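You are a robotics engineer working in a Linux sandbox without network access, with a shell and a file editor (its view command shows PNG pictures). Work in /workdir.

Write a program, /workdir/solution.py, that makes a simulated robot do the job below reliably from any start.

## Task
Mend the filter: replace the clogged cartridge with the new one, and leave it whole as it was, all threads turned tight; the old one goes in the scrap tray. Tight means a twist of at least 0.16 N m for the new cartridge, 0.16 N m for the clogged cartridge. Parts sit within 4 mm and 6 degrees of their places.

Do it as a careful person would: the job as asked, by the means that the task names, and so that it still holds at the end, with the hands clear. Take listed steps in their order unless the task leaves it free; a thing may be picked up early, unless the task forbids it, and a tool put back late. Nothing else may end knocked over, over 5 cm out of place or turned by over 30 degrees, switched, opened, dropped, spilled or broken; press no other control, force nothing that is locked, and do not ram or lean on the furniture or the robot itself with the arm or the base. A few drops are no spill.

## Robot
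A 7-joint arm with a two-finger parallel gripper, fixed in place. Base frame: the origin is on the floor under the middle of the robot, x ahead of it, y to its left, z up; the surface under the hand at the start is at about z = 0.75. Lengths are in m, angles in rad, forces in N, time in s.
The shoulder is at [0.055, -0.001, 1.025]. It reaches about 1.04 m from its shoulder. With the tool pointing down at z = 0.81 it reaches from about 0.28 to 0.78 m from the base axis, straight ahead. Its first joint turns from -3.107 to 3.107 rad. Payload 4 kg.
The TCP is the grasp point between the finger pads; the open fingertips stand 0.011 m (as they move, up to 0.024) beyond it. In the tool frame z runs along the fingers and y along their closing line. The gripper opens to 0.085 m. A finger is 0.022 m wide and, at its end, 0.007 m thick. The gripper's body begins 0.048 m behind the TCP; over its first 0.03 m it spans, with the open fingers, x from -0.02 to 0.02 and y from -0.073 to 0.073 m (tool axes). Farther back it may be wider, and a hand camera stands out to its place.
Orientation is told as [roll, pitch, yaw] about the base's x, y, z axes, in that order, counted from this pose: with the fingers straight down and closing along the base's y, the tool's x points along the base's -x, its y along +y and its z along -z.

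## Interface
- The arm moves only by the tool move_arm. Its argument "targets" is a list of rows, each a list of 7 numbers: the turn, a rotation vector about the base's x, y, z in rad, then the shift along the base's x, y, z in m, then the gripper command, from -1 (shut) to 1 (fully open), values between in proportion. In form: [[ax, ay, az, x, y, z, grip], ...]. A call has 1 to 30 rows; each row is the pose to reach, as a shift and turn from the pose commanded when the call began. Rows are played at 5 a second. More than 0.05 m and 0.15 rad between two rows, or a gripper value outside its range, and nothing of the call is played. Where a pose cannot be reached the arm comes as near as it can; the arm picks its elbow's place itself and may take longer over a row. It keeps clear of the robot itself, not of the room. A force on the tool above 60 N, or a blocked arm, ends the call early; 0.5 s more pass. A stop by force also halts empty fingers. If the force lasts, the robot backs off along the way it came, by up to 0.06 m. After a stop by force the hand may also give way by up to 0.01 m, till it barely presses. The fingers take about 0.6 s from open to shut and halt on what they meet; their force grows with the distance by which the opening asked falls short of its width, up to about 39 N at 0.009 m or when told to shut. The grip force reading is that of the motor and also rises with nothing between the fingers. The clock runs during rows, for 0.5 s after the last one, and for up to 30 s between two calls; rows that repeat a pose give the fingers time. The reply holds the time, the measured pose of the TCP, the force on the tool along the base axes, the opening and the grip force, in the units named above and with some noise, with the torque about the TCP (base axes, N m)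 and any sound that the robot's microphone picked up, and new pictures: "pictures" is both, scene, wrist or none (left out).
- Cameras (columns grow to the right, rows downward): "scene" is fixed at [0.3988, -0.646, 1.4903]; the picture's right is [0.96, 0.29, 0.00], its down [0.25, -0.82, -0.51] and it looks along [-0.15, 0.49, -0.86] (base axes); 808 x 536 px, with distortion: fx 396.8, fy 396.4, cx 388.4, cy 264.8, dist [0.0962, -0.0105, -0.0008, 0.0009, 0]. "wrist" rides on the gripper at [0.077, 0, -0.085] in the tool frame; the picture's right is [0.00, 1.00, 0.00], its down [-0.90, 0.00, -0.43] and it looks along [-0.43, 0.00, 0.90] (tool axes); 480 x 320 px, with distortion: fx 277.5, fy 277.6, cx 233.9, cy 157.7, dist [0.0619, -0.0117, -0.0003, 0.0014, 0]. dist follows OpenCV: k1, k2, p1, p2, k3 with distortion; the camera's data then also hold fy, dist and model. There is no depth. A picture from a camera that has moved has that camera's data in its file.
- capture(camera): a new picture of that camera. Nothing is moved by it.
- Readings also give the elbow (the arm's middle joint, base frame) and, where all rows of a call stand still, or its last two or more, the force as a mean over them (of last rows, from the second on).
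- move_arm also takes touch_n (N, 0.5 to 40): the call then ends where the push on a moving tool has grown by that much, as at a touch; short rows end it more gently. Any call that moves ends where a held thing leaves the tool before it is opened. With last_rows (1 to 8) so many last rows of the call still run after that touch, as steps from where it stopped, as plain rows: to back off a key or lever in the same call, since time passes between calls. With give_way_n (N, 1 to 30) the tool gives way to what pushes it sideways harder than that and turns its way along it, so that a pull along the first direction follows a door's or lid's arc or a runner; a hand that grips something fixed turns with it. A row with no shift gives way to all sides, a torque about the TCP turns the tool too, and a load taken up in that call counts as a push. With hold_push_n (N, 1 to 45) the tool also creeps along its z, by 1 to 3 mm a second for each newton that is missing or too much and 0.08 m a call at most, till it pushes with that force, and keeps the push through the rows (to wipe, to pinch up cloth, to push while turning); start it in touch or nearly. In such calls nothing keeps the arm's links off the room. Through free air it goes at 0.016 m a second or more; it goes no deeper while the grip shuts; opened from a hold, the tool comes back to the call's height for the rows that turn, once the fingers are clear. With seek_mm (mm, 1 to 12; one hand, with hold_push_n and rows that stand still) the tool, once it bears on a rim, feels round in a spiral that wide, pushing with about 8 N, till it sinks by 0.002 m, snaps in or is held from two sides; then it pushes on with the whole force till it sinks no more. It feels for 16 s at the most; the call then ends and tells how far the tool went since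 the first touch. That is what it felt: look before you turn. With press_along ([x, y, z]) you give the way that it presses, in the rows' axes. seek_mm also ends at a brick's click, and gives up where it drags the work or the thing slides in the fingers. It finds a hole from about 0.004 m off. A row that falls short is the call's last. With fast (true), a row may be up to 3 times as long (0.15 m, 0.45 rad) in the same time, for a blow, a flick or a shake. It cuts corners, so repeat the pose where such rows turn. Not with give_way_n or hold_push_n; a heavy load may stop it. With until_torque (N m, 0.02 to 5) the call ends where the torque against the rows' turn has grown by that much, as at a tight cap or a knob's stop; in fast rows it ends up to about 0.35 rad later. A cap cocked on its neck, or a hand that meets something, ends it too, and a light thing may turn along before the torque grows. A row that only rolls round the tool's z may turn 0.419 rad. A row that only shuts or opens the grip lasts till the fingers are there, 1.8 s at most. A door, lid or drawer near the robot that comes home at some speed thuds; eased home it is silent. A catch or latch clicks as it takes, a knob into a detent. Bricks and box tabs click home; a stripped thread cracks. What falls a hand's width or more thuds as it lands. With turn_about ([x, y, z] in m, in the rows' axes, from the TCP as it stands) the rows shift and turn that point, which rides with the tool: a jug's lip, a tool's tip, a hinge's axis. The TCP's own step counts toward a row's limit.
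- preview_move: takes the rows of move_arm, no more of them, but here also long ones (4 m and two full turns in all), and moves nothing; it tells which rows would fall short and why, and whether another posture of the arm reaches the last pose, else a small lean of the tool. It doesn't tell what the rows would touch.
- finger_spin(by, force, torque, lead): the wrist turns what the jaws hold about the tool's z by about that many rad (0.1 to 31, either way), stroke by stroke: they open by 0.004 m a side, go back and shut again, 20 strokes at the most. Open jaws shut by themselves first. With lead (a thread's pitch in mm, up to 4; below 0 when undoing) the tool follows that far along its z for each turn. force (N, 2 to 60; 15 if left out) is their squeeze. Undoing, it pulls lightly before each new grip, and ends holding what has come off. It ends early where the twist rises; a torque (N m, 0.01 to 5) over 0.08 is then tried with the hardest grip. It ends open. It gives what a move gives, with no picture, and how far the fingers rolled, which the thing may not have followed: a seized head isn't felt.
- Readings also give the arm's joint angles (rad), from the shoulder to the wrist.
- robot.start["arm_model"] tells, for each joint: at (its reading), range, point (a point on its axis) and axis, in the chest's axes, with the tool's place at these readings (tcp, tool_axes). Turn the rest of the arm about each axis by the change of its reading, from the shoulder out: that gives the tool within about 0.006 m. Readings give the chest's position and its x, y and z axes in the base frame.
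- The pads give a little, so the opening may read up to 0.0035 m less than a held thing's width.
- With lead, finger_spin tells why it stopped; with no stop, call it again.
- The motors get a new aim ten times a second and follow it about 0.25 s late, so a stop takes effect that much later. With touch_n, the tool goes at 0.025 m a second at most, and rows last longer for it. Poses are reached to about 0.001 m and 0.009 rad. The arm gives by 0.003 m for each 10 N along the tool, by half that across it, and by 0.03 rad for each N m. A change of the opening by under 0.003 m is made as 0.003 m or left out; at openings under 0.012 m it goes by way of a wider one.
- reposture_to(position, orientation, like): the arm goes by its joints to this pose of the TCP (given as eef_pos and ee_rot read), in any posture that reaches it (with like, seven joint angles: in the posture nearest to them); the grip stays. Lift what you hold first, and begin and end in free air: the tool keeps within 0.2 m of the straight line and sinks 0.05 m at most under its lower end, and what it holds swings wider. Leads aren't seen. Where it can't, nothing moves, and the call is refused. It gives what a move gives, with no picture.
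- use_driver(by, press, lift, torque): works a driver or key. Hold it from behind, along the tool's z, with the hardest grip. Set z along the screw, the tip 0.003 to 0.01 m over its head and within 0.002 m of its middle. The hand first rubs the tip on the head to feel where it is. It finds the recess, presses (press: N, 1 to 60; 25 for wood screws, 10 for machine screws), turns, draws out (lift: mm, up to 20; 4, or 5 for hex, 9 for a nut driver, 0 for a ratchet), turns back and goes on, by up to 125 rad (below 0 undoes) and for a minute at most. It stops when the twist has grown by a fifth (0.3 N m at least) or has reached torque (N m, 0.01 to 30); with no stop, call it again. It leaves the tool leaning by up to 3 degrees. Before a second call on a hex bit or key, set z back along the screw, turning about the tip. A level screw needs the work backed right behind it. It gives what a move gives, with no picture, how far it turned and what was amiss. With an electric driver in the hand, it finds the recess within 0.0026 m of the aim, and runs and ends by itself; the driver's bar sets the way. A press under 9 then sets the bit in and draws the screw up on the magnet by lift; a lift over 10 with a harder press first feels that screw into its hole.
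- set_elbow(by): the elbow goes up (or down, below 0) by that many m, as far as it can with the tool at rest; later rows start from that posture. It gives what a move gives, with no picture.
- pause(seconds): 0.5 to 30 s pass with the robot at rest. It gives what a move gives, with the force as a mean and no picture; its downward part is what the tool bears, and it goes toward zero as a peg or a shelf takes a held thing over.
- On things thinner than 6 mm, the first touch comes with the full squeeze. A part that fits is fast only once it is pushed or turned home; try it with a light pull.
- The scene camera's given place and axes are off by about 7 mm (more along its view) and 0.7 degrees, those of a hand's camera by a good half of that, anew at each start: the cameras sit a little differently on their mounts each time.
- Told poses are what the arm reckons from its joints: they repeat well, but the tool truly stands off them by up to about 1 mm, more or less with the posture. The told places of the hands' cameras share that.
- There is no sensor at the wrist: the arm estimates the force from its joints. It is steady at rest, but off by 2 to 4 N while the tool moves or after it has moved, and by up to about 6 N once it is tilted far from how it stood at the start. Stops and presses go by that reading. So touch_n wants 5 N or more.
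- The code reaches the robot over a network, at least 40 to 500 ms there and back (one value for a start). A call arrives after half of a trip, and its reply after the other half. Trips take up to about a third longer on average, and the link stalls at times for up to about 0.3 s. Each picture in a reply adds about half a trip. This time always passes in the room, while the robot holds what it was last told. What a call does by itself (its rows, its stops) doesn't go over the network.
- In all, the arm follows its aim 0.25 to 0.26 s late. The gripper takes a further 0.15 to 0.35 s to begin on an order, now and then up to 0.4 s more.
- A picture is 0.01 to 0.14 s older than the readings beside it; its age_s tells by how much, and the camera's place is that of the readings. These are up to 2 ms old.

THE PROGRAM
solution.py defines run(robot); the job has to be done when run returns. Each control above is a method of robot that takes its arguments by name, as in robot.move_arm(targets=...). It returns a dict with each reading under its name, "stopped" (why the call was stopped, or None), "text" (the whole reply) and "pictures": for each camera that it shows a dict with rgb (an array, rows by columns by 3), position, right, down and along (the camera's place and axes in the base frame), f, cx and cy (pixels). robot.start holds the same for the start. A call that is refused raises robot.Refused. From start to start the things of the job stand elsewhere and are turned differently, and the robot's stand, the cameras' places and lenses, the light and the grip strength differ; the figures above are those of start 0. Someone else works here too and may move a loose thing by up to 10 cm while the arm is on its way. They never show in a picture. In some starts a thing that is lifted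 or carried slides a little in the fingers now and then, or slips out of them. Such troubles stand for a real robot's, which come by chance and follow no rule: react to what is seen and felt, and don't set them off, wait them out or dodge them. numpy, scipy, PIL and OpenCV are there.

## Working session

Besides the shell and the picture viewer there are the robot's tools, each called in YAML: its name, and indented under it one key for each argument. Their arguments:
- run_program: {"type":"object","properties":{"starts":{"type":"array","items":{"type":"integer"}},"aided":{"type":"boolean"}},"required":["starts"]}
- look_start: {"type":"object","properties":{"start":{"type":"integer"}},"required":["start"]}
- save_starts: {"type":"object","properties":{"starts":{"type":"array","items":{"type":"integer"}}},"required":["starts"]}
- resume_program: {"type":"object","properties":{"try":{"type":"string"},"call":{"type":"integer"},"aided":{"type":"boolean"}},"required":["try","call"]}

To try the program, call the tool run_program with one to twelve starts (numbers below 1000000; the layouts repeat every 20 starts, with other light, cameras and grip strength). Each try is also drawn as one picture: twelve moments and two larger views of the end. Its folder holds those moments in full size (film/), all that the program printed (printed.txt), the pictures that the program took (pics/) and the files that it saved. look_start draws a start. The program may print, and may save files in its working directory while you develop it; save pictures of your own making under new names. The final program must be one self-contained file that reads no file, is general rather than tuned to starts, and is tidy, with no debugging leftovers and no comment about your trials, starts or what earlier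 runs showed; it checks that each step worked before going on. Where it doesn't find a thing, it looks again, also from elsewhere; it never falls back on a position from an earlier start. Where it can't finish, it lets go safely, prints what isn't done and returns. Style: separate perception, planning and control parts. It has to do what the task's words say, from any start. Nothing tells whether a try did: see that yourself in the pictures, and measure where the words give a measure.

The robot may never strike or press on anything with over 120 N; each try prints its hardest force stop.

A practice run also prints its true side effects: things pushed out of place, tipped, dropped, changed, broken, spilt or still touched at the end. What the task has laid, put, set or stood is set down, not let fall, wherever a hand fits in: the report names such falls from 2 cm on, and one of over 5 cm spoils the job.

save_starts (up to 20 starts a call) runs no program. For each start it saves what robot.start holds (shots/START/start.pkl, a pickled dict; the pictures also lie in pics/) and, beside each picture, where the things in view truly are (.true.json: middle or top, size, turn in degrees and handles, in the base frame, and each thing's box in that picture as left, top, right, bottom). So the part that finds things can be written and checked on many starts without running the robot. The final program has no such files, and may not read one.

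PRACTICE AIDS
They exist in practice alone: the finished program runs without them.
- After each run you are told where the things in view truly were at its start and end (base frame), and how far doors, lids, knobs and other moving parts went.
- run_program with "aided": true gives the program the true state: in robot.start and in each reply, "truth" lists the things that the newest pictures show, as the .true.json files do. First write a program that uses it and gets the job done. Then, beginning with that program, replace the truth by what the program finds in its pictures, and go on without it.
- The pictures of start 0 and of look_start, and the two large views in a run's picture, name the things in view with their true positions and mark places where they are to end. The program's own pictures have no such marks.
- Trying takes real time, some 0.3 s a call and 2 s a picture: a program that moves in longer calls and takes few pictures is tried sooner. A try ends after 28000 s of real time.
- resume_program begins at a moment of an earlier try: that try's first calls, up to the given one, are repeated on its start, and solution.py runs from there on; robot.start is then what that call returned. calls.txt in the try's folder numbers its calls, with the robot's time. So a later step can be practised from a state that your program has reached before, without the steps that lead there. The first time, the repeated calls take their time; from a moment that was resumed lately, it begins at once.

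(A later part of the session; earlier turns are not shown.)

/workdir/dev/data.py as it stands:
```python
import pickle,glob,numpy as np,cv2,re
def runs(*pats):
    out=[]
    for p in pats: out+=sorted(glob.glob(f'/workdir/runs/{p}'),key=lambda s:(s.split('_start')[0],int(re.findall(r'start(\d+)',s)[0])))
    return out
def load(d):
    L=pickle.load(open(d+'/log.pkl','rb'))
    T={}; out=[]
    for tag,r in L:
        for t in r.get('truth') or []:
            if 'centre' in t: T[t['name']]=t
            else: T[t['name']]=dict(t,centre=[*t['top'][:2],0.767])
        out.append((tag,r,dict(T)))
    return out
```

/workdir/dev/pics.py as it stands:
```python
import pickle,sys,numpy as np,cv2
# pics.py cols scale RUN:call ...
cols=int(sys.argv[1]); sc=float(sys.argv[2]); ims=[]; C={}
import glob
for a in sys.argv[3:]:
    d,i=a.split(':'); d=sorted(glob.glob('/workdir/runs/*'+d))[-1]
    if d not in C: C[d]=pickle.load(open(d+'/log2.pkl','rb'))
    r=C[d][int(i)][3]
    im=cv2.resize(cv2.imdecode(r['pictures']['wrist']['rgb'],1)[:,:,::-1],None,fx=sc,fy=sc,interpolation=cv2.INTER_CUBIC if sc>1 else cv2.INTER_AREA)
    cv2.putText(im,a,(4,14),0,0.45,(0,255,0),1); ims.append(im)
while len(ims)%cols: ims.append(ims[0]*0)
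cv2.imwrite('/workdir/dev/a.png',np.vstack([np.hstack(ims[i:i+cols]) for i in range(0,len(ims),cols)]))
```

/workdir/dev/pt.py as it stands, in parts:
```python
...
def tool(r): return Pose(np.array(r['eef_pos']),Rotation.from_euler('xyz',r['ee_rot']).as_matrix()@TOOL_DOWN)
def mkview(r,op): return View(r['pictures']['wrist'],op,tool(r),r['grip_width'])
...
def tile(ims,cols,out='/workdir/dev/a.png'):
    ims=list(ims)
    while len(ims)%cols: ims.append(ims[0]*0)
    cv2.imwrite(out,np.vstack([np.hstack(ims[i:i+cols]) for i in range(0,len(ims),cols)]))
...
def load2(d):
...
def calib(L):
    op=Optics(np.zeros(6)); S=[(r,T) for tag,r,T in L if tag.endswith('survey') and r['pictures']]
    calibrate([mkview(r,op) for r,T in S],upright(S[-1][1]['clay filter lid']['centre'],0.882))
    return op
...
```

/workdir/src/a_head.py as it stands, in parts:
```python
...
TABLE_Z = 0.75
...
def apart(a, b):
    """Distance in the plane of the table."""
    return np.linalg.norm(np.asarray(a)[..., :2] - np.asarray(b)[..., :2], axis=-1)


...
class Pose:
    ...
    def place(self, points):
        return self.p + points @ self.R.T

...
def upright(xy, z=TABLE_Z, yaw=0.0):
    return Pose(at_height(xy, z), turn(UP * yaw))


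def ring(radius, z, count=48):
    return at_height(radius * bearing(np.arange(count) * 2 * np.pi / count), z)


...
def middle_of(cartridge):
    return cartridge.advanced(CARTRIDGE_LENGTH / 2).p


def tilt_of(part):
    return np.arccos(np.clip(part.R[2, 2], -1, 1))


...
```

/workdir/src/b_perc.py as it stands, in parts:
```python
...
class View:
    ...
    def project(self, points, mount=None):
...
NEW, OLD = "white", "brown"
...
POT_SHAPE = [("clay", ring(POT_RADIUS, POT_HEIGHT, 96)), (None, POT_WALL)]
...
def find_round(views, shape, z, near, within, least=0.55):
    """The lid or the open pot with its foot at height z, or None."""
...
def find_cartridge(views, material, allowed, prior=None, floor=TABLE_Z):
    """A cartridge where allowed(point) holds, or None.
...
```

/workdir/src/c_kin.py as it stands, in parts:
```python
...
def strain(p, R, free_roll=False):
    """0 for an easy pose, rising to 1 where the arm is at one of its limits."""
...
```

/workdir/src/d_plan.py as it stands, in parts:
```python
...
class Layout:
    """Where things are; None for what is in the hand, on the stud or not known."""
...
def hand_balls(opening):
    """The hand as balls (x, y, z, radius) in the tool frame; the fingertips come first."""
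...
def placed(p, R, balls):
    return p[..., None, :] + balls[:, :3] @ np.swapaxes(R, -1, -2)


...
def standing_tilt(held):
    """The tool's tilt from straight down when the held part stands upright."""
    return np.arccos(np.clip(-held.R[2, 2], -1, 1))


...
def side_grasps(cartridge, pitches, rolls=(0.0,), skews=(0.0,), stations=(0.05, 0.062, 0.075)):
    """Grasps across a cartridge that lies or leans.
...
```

run_program:
  starts: [210,211,212,213,214,215,216,217,218,219,220,221]
  aided: true

```text
start 210: the program ran to its end; ended at 661 s after 206 calls; force stops 0; side effects: none; picture: runs/028_start210/film.png
truly, at the start (base frame, m): clay filter pot middle [0.351, -0.305, 0.82], turned -169.0 degrees; clay filter lid middle [0.351, -0.305, 0.908], turned -169.0 degrees; new cartridge middle [0.246, -0.648, 0.776], turned 24.0 degrees; scrap tray top [0.134, -0.426, 0.754], turned -121.0 degrees
truly, at the end (base frame, m): clay filter pot middle [0.351, -0.305, 0.82], turned -169.0 degrees; clay filter lid middle [0.352, -0.306, 0.908], turned -170.0 degrees; clogged cartridge middle [0.127, -0.428, 0.807], turned 45.0 degrees; scrap tray top [0.127, -0.422, 0.754], turned -118.0 degrees; scrap tray middle [0.127, -0.422, 0.767], turned -118.0 degrees; leaflet middle [0.598, -0.583, 0.883], turned -132.0 degrees
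INJECT new_carry 97 [ 0.257 -0.449  1.001] [0. 0. 0.]
TROUBLE 97 injected
TROUBLE 177 the fingers did not close on the lid
Done.

start 211: the program ran to its end; ended at 581 s after 287 calls; force stops 0; side effects: none; picture: runs/028_start211/film.png
truly, at the start (base frame, m): clay filter pot middle [0.247, -0.379, 0.82], turned -133.0 degrees; clay filter lid middle [0.247, -0.379, 0.908], turned -133.0 degrees; new cartridge middle [0.148, -0.68, 0.776], turned 131.0 degrees; scrap tray top [0.068, -0.515, 0.754], turned -147.0 degrees; scrap tray middle [0.068, -0.515, 0.767], turned -147.0 degrees
truly, at the end (base frame, m): clay filter pot middle [0.247, -0.379, 0.82], turned -133.0 degrees; clay filter lid middle [0.26, -0.381, 0.913], turned -134.0 degrees; new cartridge middle [0.207, -0.599, 0.803], turned 30.0 degrees; scrap tray top [0.068, -0.515, 0.754], turned -147.0 degrees; scrap tray middle [0.068, -0.515, 0.767], turned -147.0 degrees
INJECT lid_off 40 [ 0.261 -0.382  0.967] [0. 0. 0.]
TROUBLE 40 injected
TROUBLE 103 the lid is never where it was seen
TROUBLE 166 the lid is never where it was seen
TROUBLE 226 the lid is never where it was seen
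TROUBLE 284 the lid is never where it was seen
Not done: take the lid off; put the clogged cartridge in the scrap tray; screw the new cartridge on tight; put the lid back (the lid is never where it was seen).

start 212: the program ran to its end; ended at 562 s after 212 calls; force stops 0; side effects: none; picture: runs/028_start212/film.png
truly, at the start (base frame, m): clay filter pot middle [0.37, -0.506, 0.82], turned -158.0 degrees; clay filter lid middle [0.37, -0.506, 0.908], turned -158.0 degrees; new cartridge middle [0.255, -0.706, 0.776], turned -122.0 degrees; scrap tray top [0.077, -0.538, 0.754], turned -132.0 degrees
truly, at the end (base frame, m): clay filter pot middle [0.37, -0.506, 0.82], turned -158.0 degrees; cartridge washer middle [0.37, -0.506, 0.768], turned -158.0 degrees; clay filter lid middle [0.421, -0.287, 0.776], turned -158.0 degrees; new cartridge middle [0.231, -0.507, 0.803], turned 150.0 degrees; clogged cartridge middle [0.088, -0.547, 0.807], turned 36.0 degrees; scrap tray top [0.077, -0.538, 0.754], turned -132.0 degrees; leaflet middle [0.636, -0.642, 0.883], turned -127.0 degrees; scrap tray middle [0.077, -0.538, 0.767], turned -132.0 degrees
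INJECT old_carry 85 [ 0.351 -0.508  1.005] [0. 0. 0.]
TROUBLE 85 injected
TROUBLE 133 a part has slipped out of the fingers
TROUBLE 152 the new cartridge is not to be seen
TROUBLE 171 the new cartridge is not to be seen
TROUBLE 190 the new cartridge is not to be seen
TROUBLE 209 the new cartridge is not to be seen
Not done: screw the new cartridge on tight; put the lid back (the new cartridge is not to be seen).

start 213: the program ran to its end; ended at 331 s after 107 calls; force stops 0; side effects: cf old was dropped, not set down; picture: runs/028_start213/film.png
truly, at the start (base frame, m): clay filter pot middle [0.343, -0.446, 0.82], turned -112.0 degrees; clay filter lid middle [0.343, -0.446, 0.908], turned -112.0 degrees; new cartridge middle [0.228, -0.682, 0.776], turned 0.0 degrees; scrap tray top [0.107, -0.554, 0.754], turned -112.0 degrees; scrap tray middle [0.107, -0.554, 0.767], turned -112.0 degrees
truly, at the end (base frame, m): clay filter pot middle [0.343, -0.445, 0.82], turned -112.0 degrees; cartridge washer middle [0.343, -0.446, 0.768], turned -112.0 degrees; clay filter lid middle [0.393, -0.225, 0.776], turned -112.0 degrees; new cartridge middle [0.524, -0.404, 0.803], turned 74.0 degrees; clogged cartridge middle [0.337, -0.411, 0.788], turned 43.0 degrees; scrap tray top [0.107, -0.554, 0.754], turned -112.0 degrees; leaflet middle [0.594, -0.585, 0.883], turned -137.0 degrees; scrap tray middle [0.107, -0.554, 0.767], turned -112.0 degrees
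INJECT old_carry 72 [ 0.284 -0.473  1.005] [0. 0. 0.]
TROUBLE 72 injected
TROUBLE 86 there is no way to grasp the clogged cartridge
TROUBLE 92 there is no way to grasp the clogged cartridge
TROUBLE 98 there is no way to grasp the clogged cartridge
TROUBLE 104 there is no way to grasp the clogged cartridge
Not done: put the clogged cartridge in the scrap tray; screw the new cartridge on tight; put the lid back (there is no way to grasp the clogged cartridge).

start 214: the program ran to its end; ended at 591 s after 172 calls; force stops 0; side effects: none; picture: runs/028_start214/film.png
truly, at the start (base frame, m): clay filter pot middle [0.546, 0.413, 0.82], turned -81.0 degrees; clay filter lid middle [0.546, 0.413, 0.908], turned -81.0 degrees; new cartridge middle [0.879, 0.306, 0.776], turned -25.0 degrees; scrap tray top [0.696, 0.177, 0.754], turned -140.0 degrees
truly, at the end (base frame, m): clay filter pot middle [0.545, 0.413, 0.82], turned -82.0 degrees; clay filter lid middle [0.544, 0.412, 0.908], turned -81.0 degrees; clogged cartridge middle [0.696, 0.179, 0.807], turned 131.0 degrees; scrap tray top [0.696, 0.178, 0.754], turned -140.0 degrees; scrap tray middle [0.696, 0.178, 0.767], turned -140.0 degrees; leaflet middle [0.822, 0.645, 0.883], turned -41.0 degrees
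INJECT lid_off 65 [0.492 0.423 0.967] [0. 0. 0.]
TROUBLE 65 injected
Done.

start 215: the program ran to its end; ended at 702 s after 234 calls; force stops 0; side effects: none; picture: runs/028_start215/film.png
truly, at the start (base frame, m): clay filter pot middle [0.269, -0.51, 0.82], turned -169.0 degrees; clay filter lid middle [0.269, -0.51, 0.908], turned -169.0 degrees; new cartridge middle [0.133, -0.748, 0.776], turned 53.0 degrees; scrap tray top [-0.004, -0.595, 0.754], turned -122.0 degrees
truly, at the end (base frame, m): clay filter pot middle [0.269, -0.51, 0.82], turned -169.0 degrees; clay filter lid middle [0.269, -0.51, 0.908], turned -169.0 degrees; clogged cartridge middle [-0.003, -0.595, 0.807], turned 45.0 degrees; scrap tray top [-0.004, -0.595, 0.754], turned -122.0 degrees; leaflet middle [0.52, -0.628, 0.883], turned -136.0 degrees; scrap tray middle [-0.004, -0.595, 0.767], turned -122.0 degrees
INJECT new_carry 91 [ 0.389 -0.47   1.001] [0. 0. 0.]
TROUBLE 91 injected
TROUBLE 157 the new cartridge is never where it was seen
Done.

start 216: the program ran to its end; ended at 414 s after 149 calls; force stops 0; side effects: cf old was dropped, not set down; picture: runs/028_start216/film.png
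truly, at the start (base frame, m): clay filter pot middle [0.423, -0.416, 0.82], turned 173.0 degrees; clay filter lid middle [0.423, -0.416, 0.908], turned 173.0 degrees; new cartridge middle [0.271, -0.778, 0.776], turned 70.0 degrees; scrap tray top [0.216, -0.608, 0.754], turned -172.0 degrees
truly, at the end (base frame, m): clay filter pot middle [0.422, -0.417, 0.82], turned 173.0 degrees; cartridge washer middle [0.422, -0.417, 0.768], turned 173.0 degrees; clay filter lid middle [0.463, -0.206, 0.776], turned 173.0 degrees; new cartridge middle [0.261, -0.456, 0.803], turned 161.0 degrees; clogged cartridge middle [0.389, -0.449, 0.817], turned 180.0 degrees; scrap tray top [0.216, -0.608, 0.754], turned -172.0 degrees; scrap tray middle [0.216, -0.608, 0.767], turned -172.0 degrees; leaflet middle [0.553, -0.749, 0.883], turned -137.0 degrees
INJECT old_carry 70 [ 0.385 -0.451  1.005] [0. 0. 0.]
TROUBLE 70 injected
TROUBLE 89 the clogged cartridge is not to be seen
TROUBLE 108 the clogged cartridge is not to be seen
TROUBLE 127 the clogged cartridge is not to be seen
TROUBLE 146 the clogged cartridge is not to be seen
Not done: put the clogged cartridge in the scrap tray; screw the new cartridge on tight; put the lid back (the clogged cartridge is not to be seen).

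start 217: the program ran to its end; ended at 624 s after 171 calls; force stops 0; side effects: none; picture: runs/028_start217/film.png
truly, at the start (base frame, m): clay filter pot middle [0.494, -0.093, 0.82], turned -40.0 degrees; clay filter lid middle [0.494, -0.093, 0.908], turned -40.0 degrees; new cartridge middle [0.53, -0.324, 0.776], turned 169.0 degrees; scrap tray top [0.342, -0.455, 0.754], turned -88.0 degrees; scrap tray middle [0.342, -0.455, 0.767], turned -88.0 degrees
truly, at the end (base frame, m): clay filter pot middle [0.493, -0.093, 0.82], turned -40.0 degrees; clay filter lid middle [0.493, -0.094, 0.908], turned -40.0 degrees; clogged cartridge middle [0.343, -0.455, 0.807], turned 156.0 degrees; leaflet middle [0.757, -0.246, 0.883], turned -89.0 degrees
INJECT new_down 96 [ 0.504 -0.101  0.911] [ 0.012 -0.008  0.   ]
TROUBLE 96 injected
Done.

start 218: the program ran to its end; ended at 565 s after 163 calls; force stops 0; side effects: none; picture: runs/028_start218/film.png
truly, at the start (base frame, m): clay filter pot middle [0.41, -0.504, 0.82], turned -158.0 degrees; clay filter lid middle [0.41, -0.504, 0.908], turned -158.0 degrees; new cartridge middle [0.313, -0.759, 0.776], turned 9.0 degrees; scrap tray top [0.195, -0.635, 0.754], turned -150.0 degrees
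truly, at the end (base frame, m): clay filter pot middle [0.411, -0.503, 0.82], turned -168.0 degrees; clay filter lid middle [0.411, -0.503, 0.908], turned -157.0 degrees; clogged cartridge middle [0.197, -0.636, 0.807], turned 57.0 degrees; scrap tray top [0.195, -0.636, 0.754], turned -150.0 degrees; leaflet middle [0.609, -0.745, 0.883], turned -126.0 degrees; scrap tray middle [0.195, -0.636, 0.767], turned -150.0 degrees
INJECT lid_on 120 [ 0.42  -0.476  0.964] [0. 0. 0.]
TROUBLE 120 injected
Done.

start 219: the program ran to its end; ended at 573 s after 165 calls; force stops 0; side effects: cf old was dropped, not set down; picture: runs/028_start219/film.png
truly, at the start (base frame, m): clay filter pot middle [0.309, -0.432, 0.82], turned -129.0 degrees; clay filter lid middle [0.309, -0.432, 0.908], turned -129.0 degrees; new cartridge middle [0.191, -0.769, 0.776], turned 151.0 degrees; scrap tray top [0.118, -0.56, 0.754], turned 158.0 degrees
truly, at the end (base frame, m): clay filter pot middle [0.309, -0.431, 0.82], turned -129.0 degrees; clay filter lid middle [0.31, -0.431, 0.908], turned -132.0 degrees; clogged cartridge middle [0.121, -0.559, 0.807], turned -115.0 degrees; scrap tray top [0.118, -0.56, 0.754], turned 158.0 degrees; scrap tray middle [0.118, -0.56, 0.767], turned 158.0 degrees; leaflet middle [0.61, -0.658, 0.883], turned -136.0 degrees
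TROUBLE 68 a part has slipped out of the fingers
INJECT old_carry 85 [ 0.121 -0.557  0.98 ] [0. 0. 0.]
TROUBLE 85 injected
TROUBLE 137 the fingers did not close on the lid
Done.

start 220: the program ran to its end; ended at 404 s after 148 calls; force stops 0; side effects: cf old was dropped, not set down; picture: runs/028_start220/film.png
truly, at the start (base frame, m): clay filter pot middle [0.302, -0.512, 0.82], turned -135.0 degrees; clay filter lid middle [0.302, -0.512, 0.908], turned -135.0 degrees; new cartridge middle [0.133, -0.656, 0.776], turned 54.0 degrees; scrap tray top [0.032, -0.588, 0.754], turned -134.0 degrees; scrap tray middle [0.032, -0.588, 0.767], turned -134.0 degrees
truly, at the end (base frame, m): clay filter pot middle [0.302, -0.512, 0.82], turned -135.0 degrees; cartridge washer middle [0.302, -0.512, 0.768], turned -135.0 degrees; clay filter lid middle [0.353, -0.292, 0.776], turned -136.0 degrees; new cartridge middle [0.204, -0.66, 0.776], turned 99.0 degrees; clogged cartridge middle [0.131, -0.551, 0.803], turned -68.0 degrees; scrap tray top [0.015, -0.602, 0.754], turned -141.0 degrees; leaflet middle [0.454, -0.703, 0.883], turned -130.0 degrees; scrap tray middle [0.015, -0.602, 0.767], turned -141.0 degrees
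INJECT old_carry 69 [ 0.197 -0.542  1.005] [0. 0. 0.]
TROUBLE 69 injected
TROUBLE 88 the clogged cartridge is not to be seen
TROUBLE 107 the clogged cartridge is not to be seen
TROUBLE 126 the clogged cartridge is not to be seen
TROUBLE 145 the clogged cartridge is not to be seen
Not done: put the clogged cartridge in the scrap tray; screw the new cartridge on tight; put the lid back (the clogged cartridge is not to be seen).

start 221: the program ran to its end; ended at 544 s after 153 calls; force stops 0; side effects: none; picture: runs/028_start221/film.png
truly, at the start (base frame, m): clay filter pot middle [0.421, -0.49, 0.82], turned -142.0 degrees; clay filter lid middle [0.421, -0.49, 0.908], turned -142.0 degrees; new cartridge middle [0.279, -0.831, 0.776], turned -179.0 degrees; scrap tray top [0.189, -0.548, 0.754], turned -141.0 degrees; scrap tray middle [0.189, -0.548, 0.767], turned -141.0 degrees
truly, at the end (base frame, m): clay filter pot middle [0.419, -0.489, 0.82], turned -149.0 degrees; clay filter lid middle [0.42, -0.489, 0.908], turned -142.0 degrees; clogged cartridge middle [0.189, -0.549, 0.807], turned 47.0 degrees; scrap tray top [0.189, -0.548, 0.754], turned -141.0 degrees; scrap tray middle [0.189, -0.548, 0.767], turned -141.0 degrees; leaflet middle [0.682, -0.706, 0.883], turned -128.0 degrees
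INJECT old_carry 70 [ 0.403 -0.493  1.005] [0. 0. 0.]
TROUBLE 70 injected
Done.
```

```bash
cd /workdir && python dev/scan.py 028 | cut -c1-190; grep -v covered runs/028_start211/notes.txt | sed -n 18,36p; python - <<'EOF'
import pickle
for s in (211,212,213,216,220):
    L=pickle.load(open(f'/workdir/runs/028_start{s}/log2.pkl','rb')); T={}
    for tag,name,kw,r in L:
        for t in r.get('truth') or []:
            if 'centre' in t: T[t['name']]=t
    print(s,[(n[:12],t['centre'],t['tilt'],t['foot_top_z']) for n,t in T.items() if 'cartridge' in n and 'wash' not in n or 'lid' in n])
    print([i for i,(tag,name,kw,r) in enumerate(L) if name=='capture'][-14:])
EOF
```

```text
028_start210
   96 MOVED clogged cartri [ 0.136 -0.426  0.807] -> [ 0.127 -0.428  0.807] tilt 0 (hover/travel/move) tcp [ 0.15 -0.61  0.85] -> [ 0.26 -0.45  1.  ]
   96 MOVED scrap tray [ 0.134 -0.426  0.767] -> [ 0.127 -0.422  0.767] tilt 0 (hover/travel/move) tcp [ 0.15 -0.61  0.85] -> [ 0.26 -0.45  1.  ]
   175 MOVED clay filter li [ 0.321 -0.536  0.776] -> [ 0.275 -0.618  0.776] tilt 0 (pick_up/take/move) tcp [ 0.32 -0.53  0.89] -> [ 0.32 -0.54  0.84]
028_start212
   124 MOVED new cartridge [ 0.23  -0.406  0.803] -> [ 0.23  -0.498  0.803] tilt 0 (pick_up/travel/move) tcp [ 0.37 -0.51  1.  ] -> [ 0.23 -0.41  0.91]
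   133 SLIP new car from [ 0.23  -0.498  0.818] at tcp [ 0.23  -0.498  0.927] -> [ 0.232 -0.507  0.804] tilt 0
028_start215
   91 MOVED new cartridge [ 0.492 -0.411  0.776] -> [ 0.53  -0.422  0.776] tilt 92 (hover/travel/move) tcp [ 0.39 -0.47  1.  ] -> [ 0.39 -0.47  1.  ]
028_start219
   68 SLIP clogged from [ 0.309 -0.432  0.841] at tcp [ 0.31  -0.432  0.954] -> [ 0.309 -0.432  0.83 ] tilt 0
   135 MOVED clay filter li [ 0.35  -0.213  0.776] -> [ 0.34  -0.241  0.776] tilt 0 (pick_up/take/move) tcp [ 0.35 -0.21  0.89] -> [ 0.35 -0.21  0.84]
   137 SLIP clay fi from [ 0.34  -0.241  0.776] at tcp [ 0.35  -0.211  0.802] -> [ 0.367 -0.234  0.776] tilt 0
028_start220
   68 MOVED scrap tray [ 0.032 -0.588  0.767] -> [ 0.015 -0.602  0.767] tilt 0 (hover/travel/move) tcp [ 0.3  -0.51  1.  ] -> [ 0.2  -0.54  1.  ]
51 lid 0.854 0.938 0.35 0.861 0.938 0.914 lid_err[0.7,-0.4]
51 grasp 0 8.54e-07 0.085
53 elbow [-0.82, 0.129, 0.887, 1.388, -0.185, 1.082, 0.155] [-0.82, 0.129, 0.887, 1.388, -0.185, 1.082, 0.155] None
55 lid 0.864 0.556 0.63 lid_err[1.3,1.0]
63 tray 0.923
63 lid 0.822 0.948 0.293 0.846 0.947 0.919 lid_err[0.9,-0.6]
63 grasp 0 8.54e-07 0.085
65 elbow [-0.822, 0.133, 0.892, 1.382, -0.194, 1.089, 0.162] [-0.822, 0.133, 0.892, 1.382, -0.194, 1.089, 0.162] None
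67 lid 0.869 0.63 0.618 lid_err[1.4,1.1]
75 tray 0.906
75 lid 0.806 0.951 0.277 0.871 0.958 0.9 lid_err[1.0,-0.5]
75 grasp 0 8.54e-07 0.085
77 elbow [-0.852, 0.127, 0.857, 1.384, -0.194, 1.086, 0.166] [-0.852, 0.127, 0.857, 1.384, -0.194, 1.086, 0.166] None
79 lid 0.863 0.566 0.62 lid_err[1.2,1.0]
87 tray 0.906
87 lid 0.715 0.736 0.275 0.847 0.934 0.893 lid_err[0.8,-0.4]
87 grasp 0 8.54e-07 0.085
89 elbow [-0.836, 0.133, 0.871, 1.379, -0.187, 1.091, 0.159] [-0.836, 0.133, 0.871, 1.379, -0.187, 1.091, 0.159] None
91 lid 0.847 0.651 0.644 lid_err[1.1,0.9]
211 [('clay filter ', [0.26, -0.381, 0.913], 4, [0.876, 0.95]), ('new cartridg', [0.207, -0.599, 0.803], 0, [0.75, 0.857])]
[255, 257, 259, 262, 264, 266, 268, 270, 273, 275, 277, 279, 281, 284]
212 [('clay filter ', [0.421, -0.287, 0.776], 0, [0.75, 0.803]), ('new cartridg', [0.231, -0.507, 0.803], 0, [0.75, 0.857]), ('clogged cart', [0.088, -0.547, 0.807], 0, [0.754, 0.861])]
[177, 179, 181, 183, 185, 187, 190, 196, 198, 200, 202, 204, 206, 209]
213 [('clay filter ', [0.393, -0.225, 0.776], 0, [0.75, 0.803]), ('new cartridg', [0.524, -0.404, 0.803], 0, [0.75, 0.857]), ('clogged cart', [0.337, -0.411, 0.788], 92, [0.759, 0.817])]
[24, 28, 36, 41, 43, 50, 78, 80, 82, 84, 86, 92, 98, 104]
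216 [('clay filter ', [0.463, -0.206, 0.776], 0, [0.75, 0.803]), ('new cartridg', [0.261, -0.456, 0.803], 0, [0.75, 0.857]), ('clogged cart', [0.389, -0.449, 0.817], 5, [0.761, 0.874])]
[114, 116, 118, 120, 122, 124, 127, 133, 135, 137, 139, 141, 143, 146]
220 [('clay filter ', [0.353, -0.292, 0.776], 0, [0.75, 0.803]), ('new cartridg', [0.204, -0.66, 0.776], 92, [0.742, 0.809]), ('clogged cart', [0.131, -0.551, 0.803], 0, [0.75, 0.857])]
[113, 115, 117, 119, 121, 123, 126, 132, 134, 136, 138, 140, 142, 145]
```

```bash
cd /workdir && python dev/pics.py 4 0.8 t212:198 t212:200 t212:202 t212:204 t220:134 t220:136 t220:138 t220:140 t216:135 t216:137 t216:143 t216:146 t213:78 t213:80 t213:84 t213:104
```

```text
(no output)
```

View /workdir/dev/a.png

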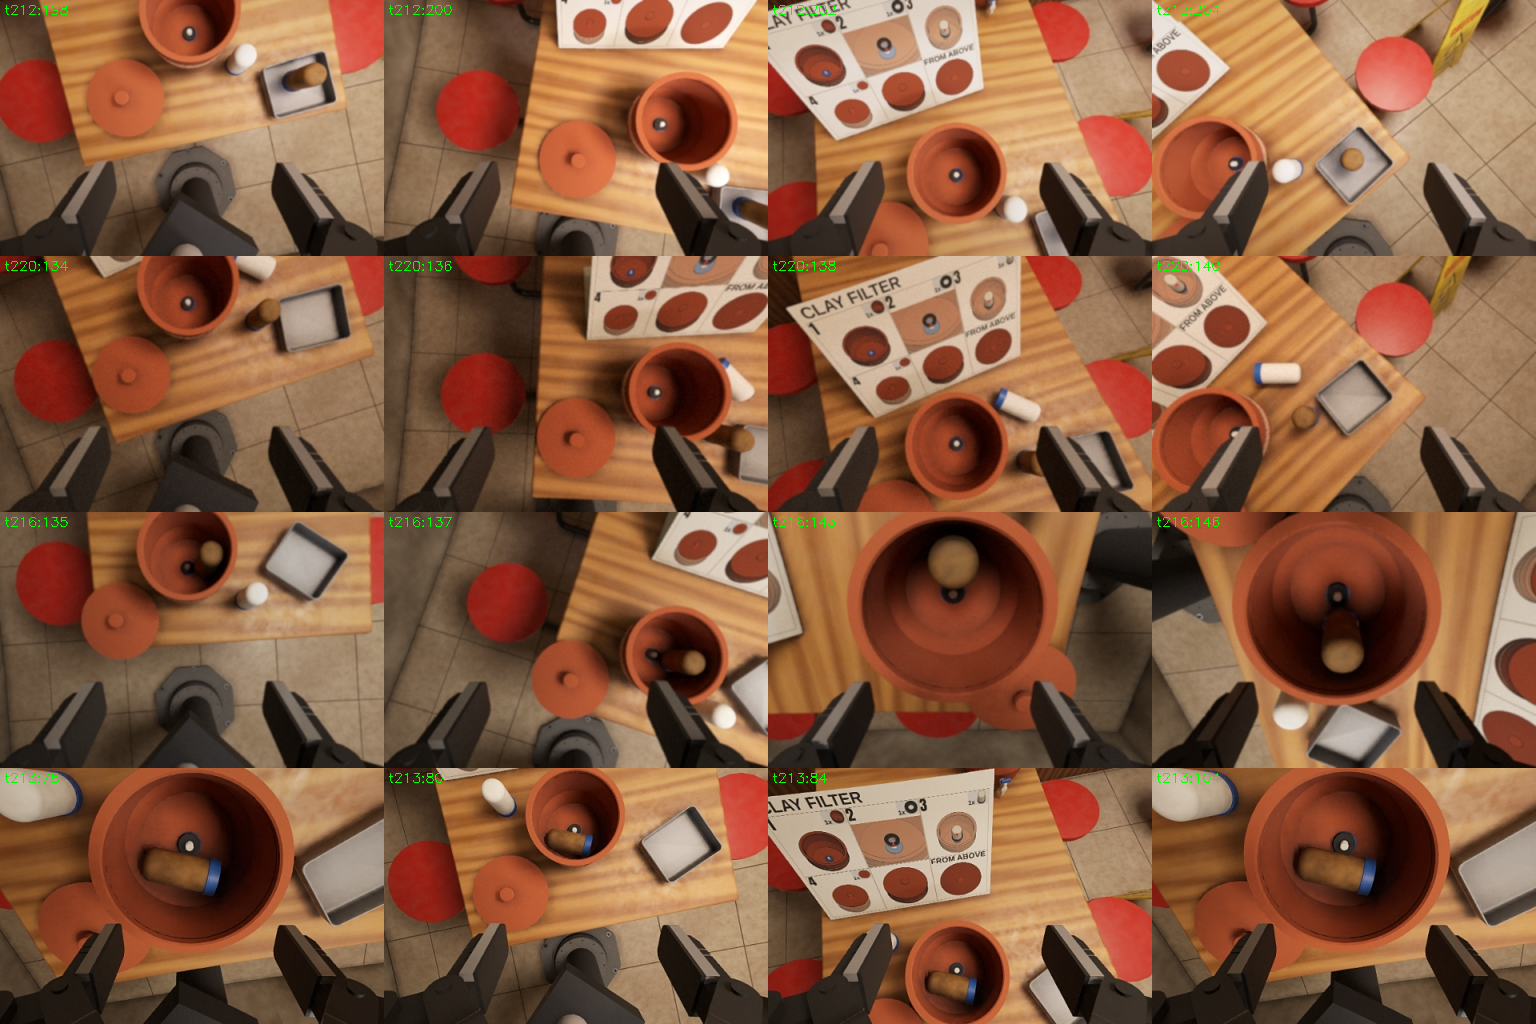

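```bash
cd /workdir && tail -8 runs/028_start213/notes.txt; grep -n "" runs/028_start215/notes.txt | sed -n 40,85p | cut -c1-110; cat > dev/t13.py <<'EOF'
exec(open('/workdir/dev/pt.py').read())
L=load2('runs/028_start213'); op=calib(L)
V=[mkview(L[i][1],op) for i in (80,82,84,86)]; T=L[86][2]
pot=upright(T['clay filter pot']['centre'])
c=find_cartridge(V,OLD,lambda p:apart(p,pot.p)<0.1,floor=0.762); print((middle_of(c)-T['clogged cartridge']['centre'])*1e3,np.degrees(tilt_of(c)))
lay=Layout(None,pot)
G=side_grasps(c,np.radians(np.arange(-30,31,5)),np.radians(np.arange(-30,31,3)),np.radians([-14,0,14]),(0.035,0.045,0.055,0.065,0.075))
out=[]
for g in G:
    b=hand_balls(g.opening); pts=placed(g.tool.p,g.tool.R,b); gap=lay.gap(pts)-b[:,3]
    out.append((gap.min(),gap.argmin(),g))
out.sort(key=lambda o:-o[0])
for gap,i,g in out[:8]: print(round(gap*1e3,1),hand_balls(g.opening)[i]*1e3,np.degrees(standing_tilt(g.held)),g.opening,g.cost,np.degrees(np.arccos(-g.tool.R[2,2])),(g.tool.p-pot.p)*1e3,strain(g.tool.p,g.tool.R))
EOF
python dev/t13.py; cat dev/handshape.py
```

```text
92 cartridge 0 3 old_err[5.3,-26.2,36.5] tilt 0/92
92 TROUBLE there is no way to grasp the clogged cartridge
98 round 0.902 pot_err[-0.8,-1.0]
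98 cartridge 0 3 old_err[5.3,-26.3,36.5] tilt 0/92
98 TROUBLE there is no way to grasp the clogged cartridge
104 round 0.901 pot_err[-0.8,-1.1]
104 cartridge 0 3 old_err[5.2,-26.4,36.5] tilt 0/92
104 TROUBLE there is no way to grasp the clogged cartridge
40:82 round 0.851 pot_err[0.3,-0.8]
41:82 cartridge 0 3 cart_err[-158.6,-51.0,21.5] tilt 0/0
42:82 grasp 0 0 0.085
43:85 cartridge 1.32 3 cart_err[1.2,-1.4,0.5] tilt 0/0
44:87 take 0.00055
45:91 TROUBLE injected
46:97 round 0.85 pot_err[-0.1,-0.8]
47:97 cartridge 0 3 cart_err[-261.9,-80.4,48.5] tilt 0/92
48:105 tray 0.964
49:105 cartridge 1.78 5 cart_err[-0.6,-3.1,0.4] tilt 92/92
50:105 grasp 0.435 52 0.064
51:109 cartridge 1.08 12 cart_err[-16.1,-306.8,12.5] tilt 27/92
52:117 tray 0.963
53:117 cartridge 1.74 5 cart_err[-0.6,-2.7,0.4] tilt 92/92
54:117 grasp 0.434 52 0.064
55:121 cartridge 1.13 12 cart_err[-15.7,-302.2,16.0] tilt 25/92
56:129 tray 0.972
57:129 cartridge 1.74 5 cart_err[-0.6,-2.5,0.4] tilt 92/92
58:129 grasp 0.429 44.5 0.064
59:133 cartridge 1 12 cart_err[-24.2,-355.2,31.7] tilt 25/92
60:141 tray 0.964
61:141 cartridge 1.74 5 cart_err[-0.7,-2.7,0.4] tilt 92/92
62:141 grasp 0.431 44.5 0.064
63:145 cartridge 0.995 12 cart_err[-22.9,-351.2,32.7] tilt 25/92
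64:153 tray 0.963
65:153 cartridge 1.73 5 cart_err[-0.3,-2.3,0.4] tilt 92/92
66:153 grasp 0.428 44.5 0.064
67:157 cartridge 0.999 12 cart_err[-23.1,-354.6,32.5] tilt 24/92
68:157 TROUBLE the new cartridge is never where it was seen
69:164 round 0.846 pot_err[0.1,-0.5]
70:164 cartridge 0 3 cart_err[-264.2,-80.9,48.5] tilt 0/92
71:172 tray 0.973
72:172 cartridge 1.77 5 cart_err[-0.4,-2.7,0.4] tilt 92/92
73:172 grasp 0.433 52 0.064
74:176 cartridge 1.03 12 cart_err[-0.1,-3.2,0.0] tilt 92/92
75:178 take 0.000476
76:181 held 0.705 0.685 0.752 0.677 [0.7,-0.8,0.8] cart_err[0.1,-3.5,0.6] tilt 92/92
77:184 held 1.05 1.03 1.05 1 [0.8,-2.0,1.2] cart_err[0.1,-1.0,-1.3] tilt 0/0
78:186 down -0.00167
79:188 grasp 0 0 0.085
80:191 cartridge 1.36 3 cart_err[1.0,-1.4,0.5] tilt 0/0
81:193 take 0.0002
82:198 held 0.666 0.977 0.927 0.877 [0.0,-1.1,-7.8] cart_err[0.3,-1.0,-1.1] tilt 0/0
83:198 stud 0.98 1 0.857 pot_err[-0.3,-0.8]
84:200 held 0.988 0.968 0.918 0.868 [0.0,-0.1,0.3] cart_err[0.4,-1.0,-1.3] tilt 0/0
85:202 stud touch [0.3,0.1,-0.6]
[-1.6 -0.7  0.4] 92.0
-4.4 [-11.   39.   18.5   0. ] 82.0 0.064 0.3774395102393196 15.596029081560527 [-15.3  29.8  40.6] 0.0
-4.9 [-11.  -39.   18.5   0. ] 82.0 0.064 0.42979938779914945 17.99458040719753 [-15.2  29.7  40.6] 0.0
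-5.2 [-11.   39.   18.5   0. ] 87.0 0.064 0.34979938779914943 15.806320711871633 [-5.9 33.4 40.3] 0.0
-5.3 [ -44.    0. -115.   23.] 92.0 0.07556502883992192 1.8362496193148399 20.987062342840314 [-24.6  25.8  40.9] 0.0
-5.5 [-11.  -44.8  14.9   0. ] 101.99999999999999 0.07556502883992192 1.70388974175501 20.45237454249199 [-15.1  29.7  40.6] 0.0
-5.6 [11.  44.8 14.9  0. ] 77.0 0.07556502883992192 1.6515298641951799 21.13313354097921 [-15.3  29.7  40.6] 0.0
-5.6 [-11.  -44.8  14.9   0. ] 77.0 0.07556502883992192 1.70388974175501 23.326142115227714 [-15.3  29.6  40.6] 0.0
-5.6 [ 11.  -44.8  14.9   0. ] 111.99999999999999 0.07556502883992192 1.57152986419518 24.75332963489595 [-5.8 33.5 40.3] 0.0
import sys; sys.path.insert(0,'dev')
import pickle,cv2,numpy as np
from rect import project
from xlib import *
def ortho(r,p,axis):
    P=np.array(r['eef_pos']); R=Rot.from_euler('xyz',r['ee_rot']).as_matrix()@R0
    I,J=np.mgrid[0:440,0:300]
    z=-0.40+I*0.001; a=(J-150)*0.001
    W=P+a[...,None]*R[:,axis]+z[...,None]*R[:,2]
    u,v=project(p,W)
    im=cv2.remap(p['rgb'][:,:,::-1].copy(),u.astype('f4'),v.astype('f4'),cv2.INTER_CUBIC)
    im=(255*(im/255.)**0.7).astype('u1')
    im=cv2.resize(im,None,fx=1.6,fy=1.6)
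    for k in range(0,440,50): cv2.line(im,(0,int(k*1.6)),(480,int(k*1.6)),(0,255,0),1); cv2.putText(im,str(k-400),(0,int(k*1.6)+12),0,.4,(0,255,255))
    for k in range(0,300,50): cv2.line(im,(int(k*1.6),0),(int(k*1.6),720),(0,255,0),1)
    print(R.T@(p['position']-P))
    return im
ims=[]
for s in (7,14,17):
    d=pickle.load(open(f'shots/{s}/start.pkl','rb')); ims.append(ortho(d,d['pictures']['scene'],0))
d=pickle.load(open(f'shots/18/start.pkl','rb')); ims.append(ortho(d,d['pictures']['scene'],1))
cv2.imwrite('dev/a.png',np.hstack(ims))
```

```bash
cd /workdir && cat > dev/t14.py <<'EOF'
exec(open('/workdir/dev/pt.py').read())
ims=[]
for d,idx in (('runs/028_start212',(196,206,209)),('runs/028_start220',(132,142,145))):
  L=load2(d); op=calib(L)
  for i in idx[:2]:
    v=mkview(L[i][1],op); pot=find_round([v],POT_SHAPE,TABLE_Z,np.array(L[i][2]['clay filter pot']['centre']),0.1)
    im=cv2.resize((v.rgb[:,:,::-1]**0.6*255).astype('u1'),None,fx=3,fy=3,interpolation=cv2.INTER_CUBIC)
    for r,z,col in ((0.066,0.016,(0,255,0)),(0.084,0.06,(255,255,0)),(0.085,0.14,(0,255,255)),(0.05,0.012,(255,0,255))):
        for q in v.project(pot.place(ring(r,z,40))): cv2.circle(im,tuple(np.round((q+.5)*3-.5).astype(int).tolist()),1,col,-1)
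    ims.append(im[0:760,340:1100])
tile(ims,2)
EOF
python dev/t14.py; python dev/pics.py 3 1 t215:105 t215:109 t215:176; cp dev/a.png dev/b.png; python dev/t14.py
```

```text
(no output)
```

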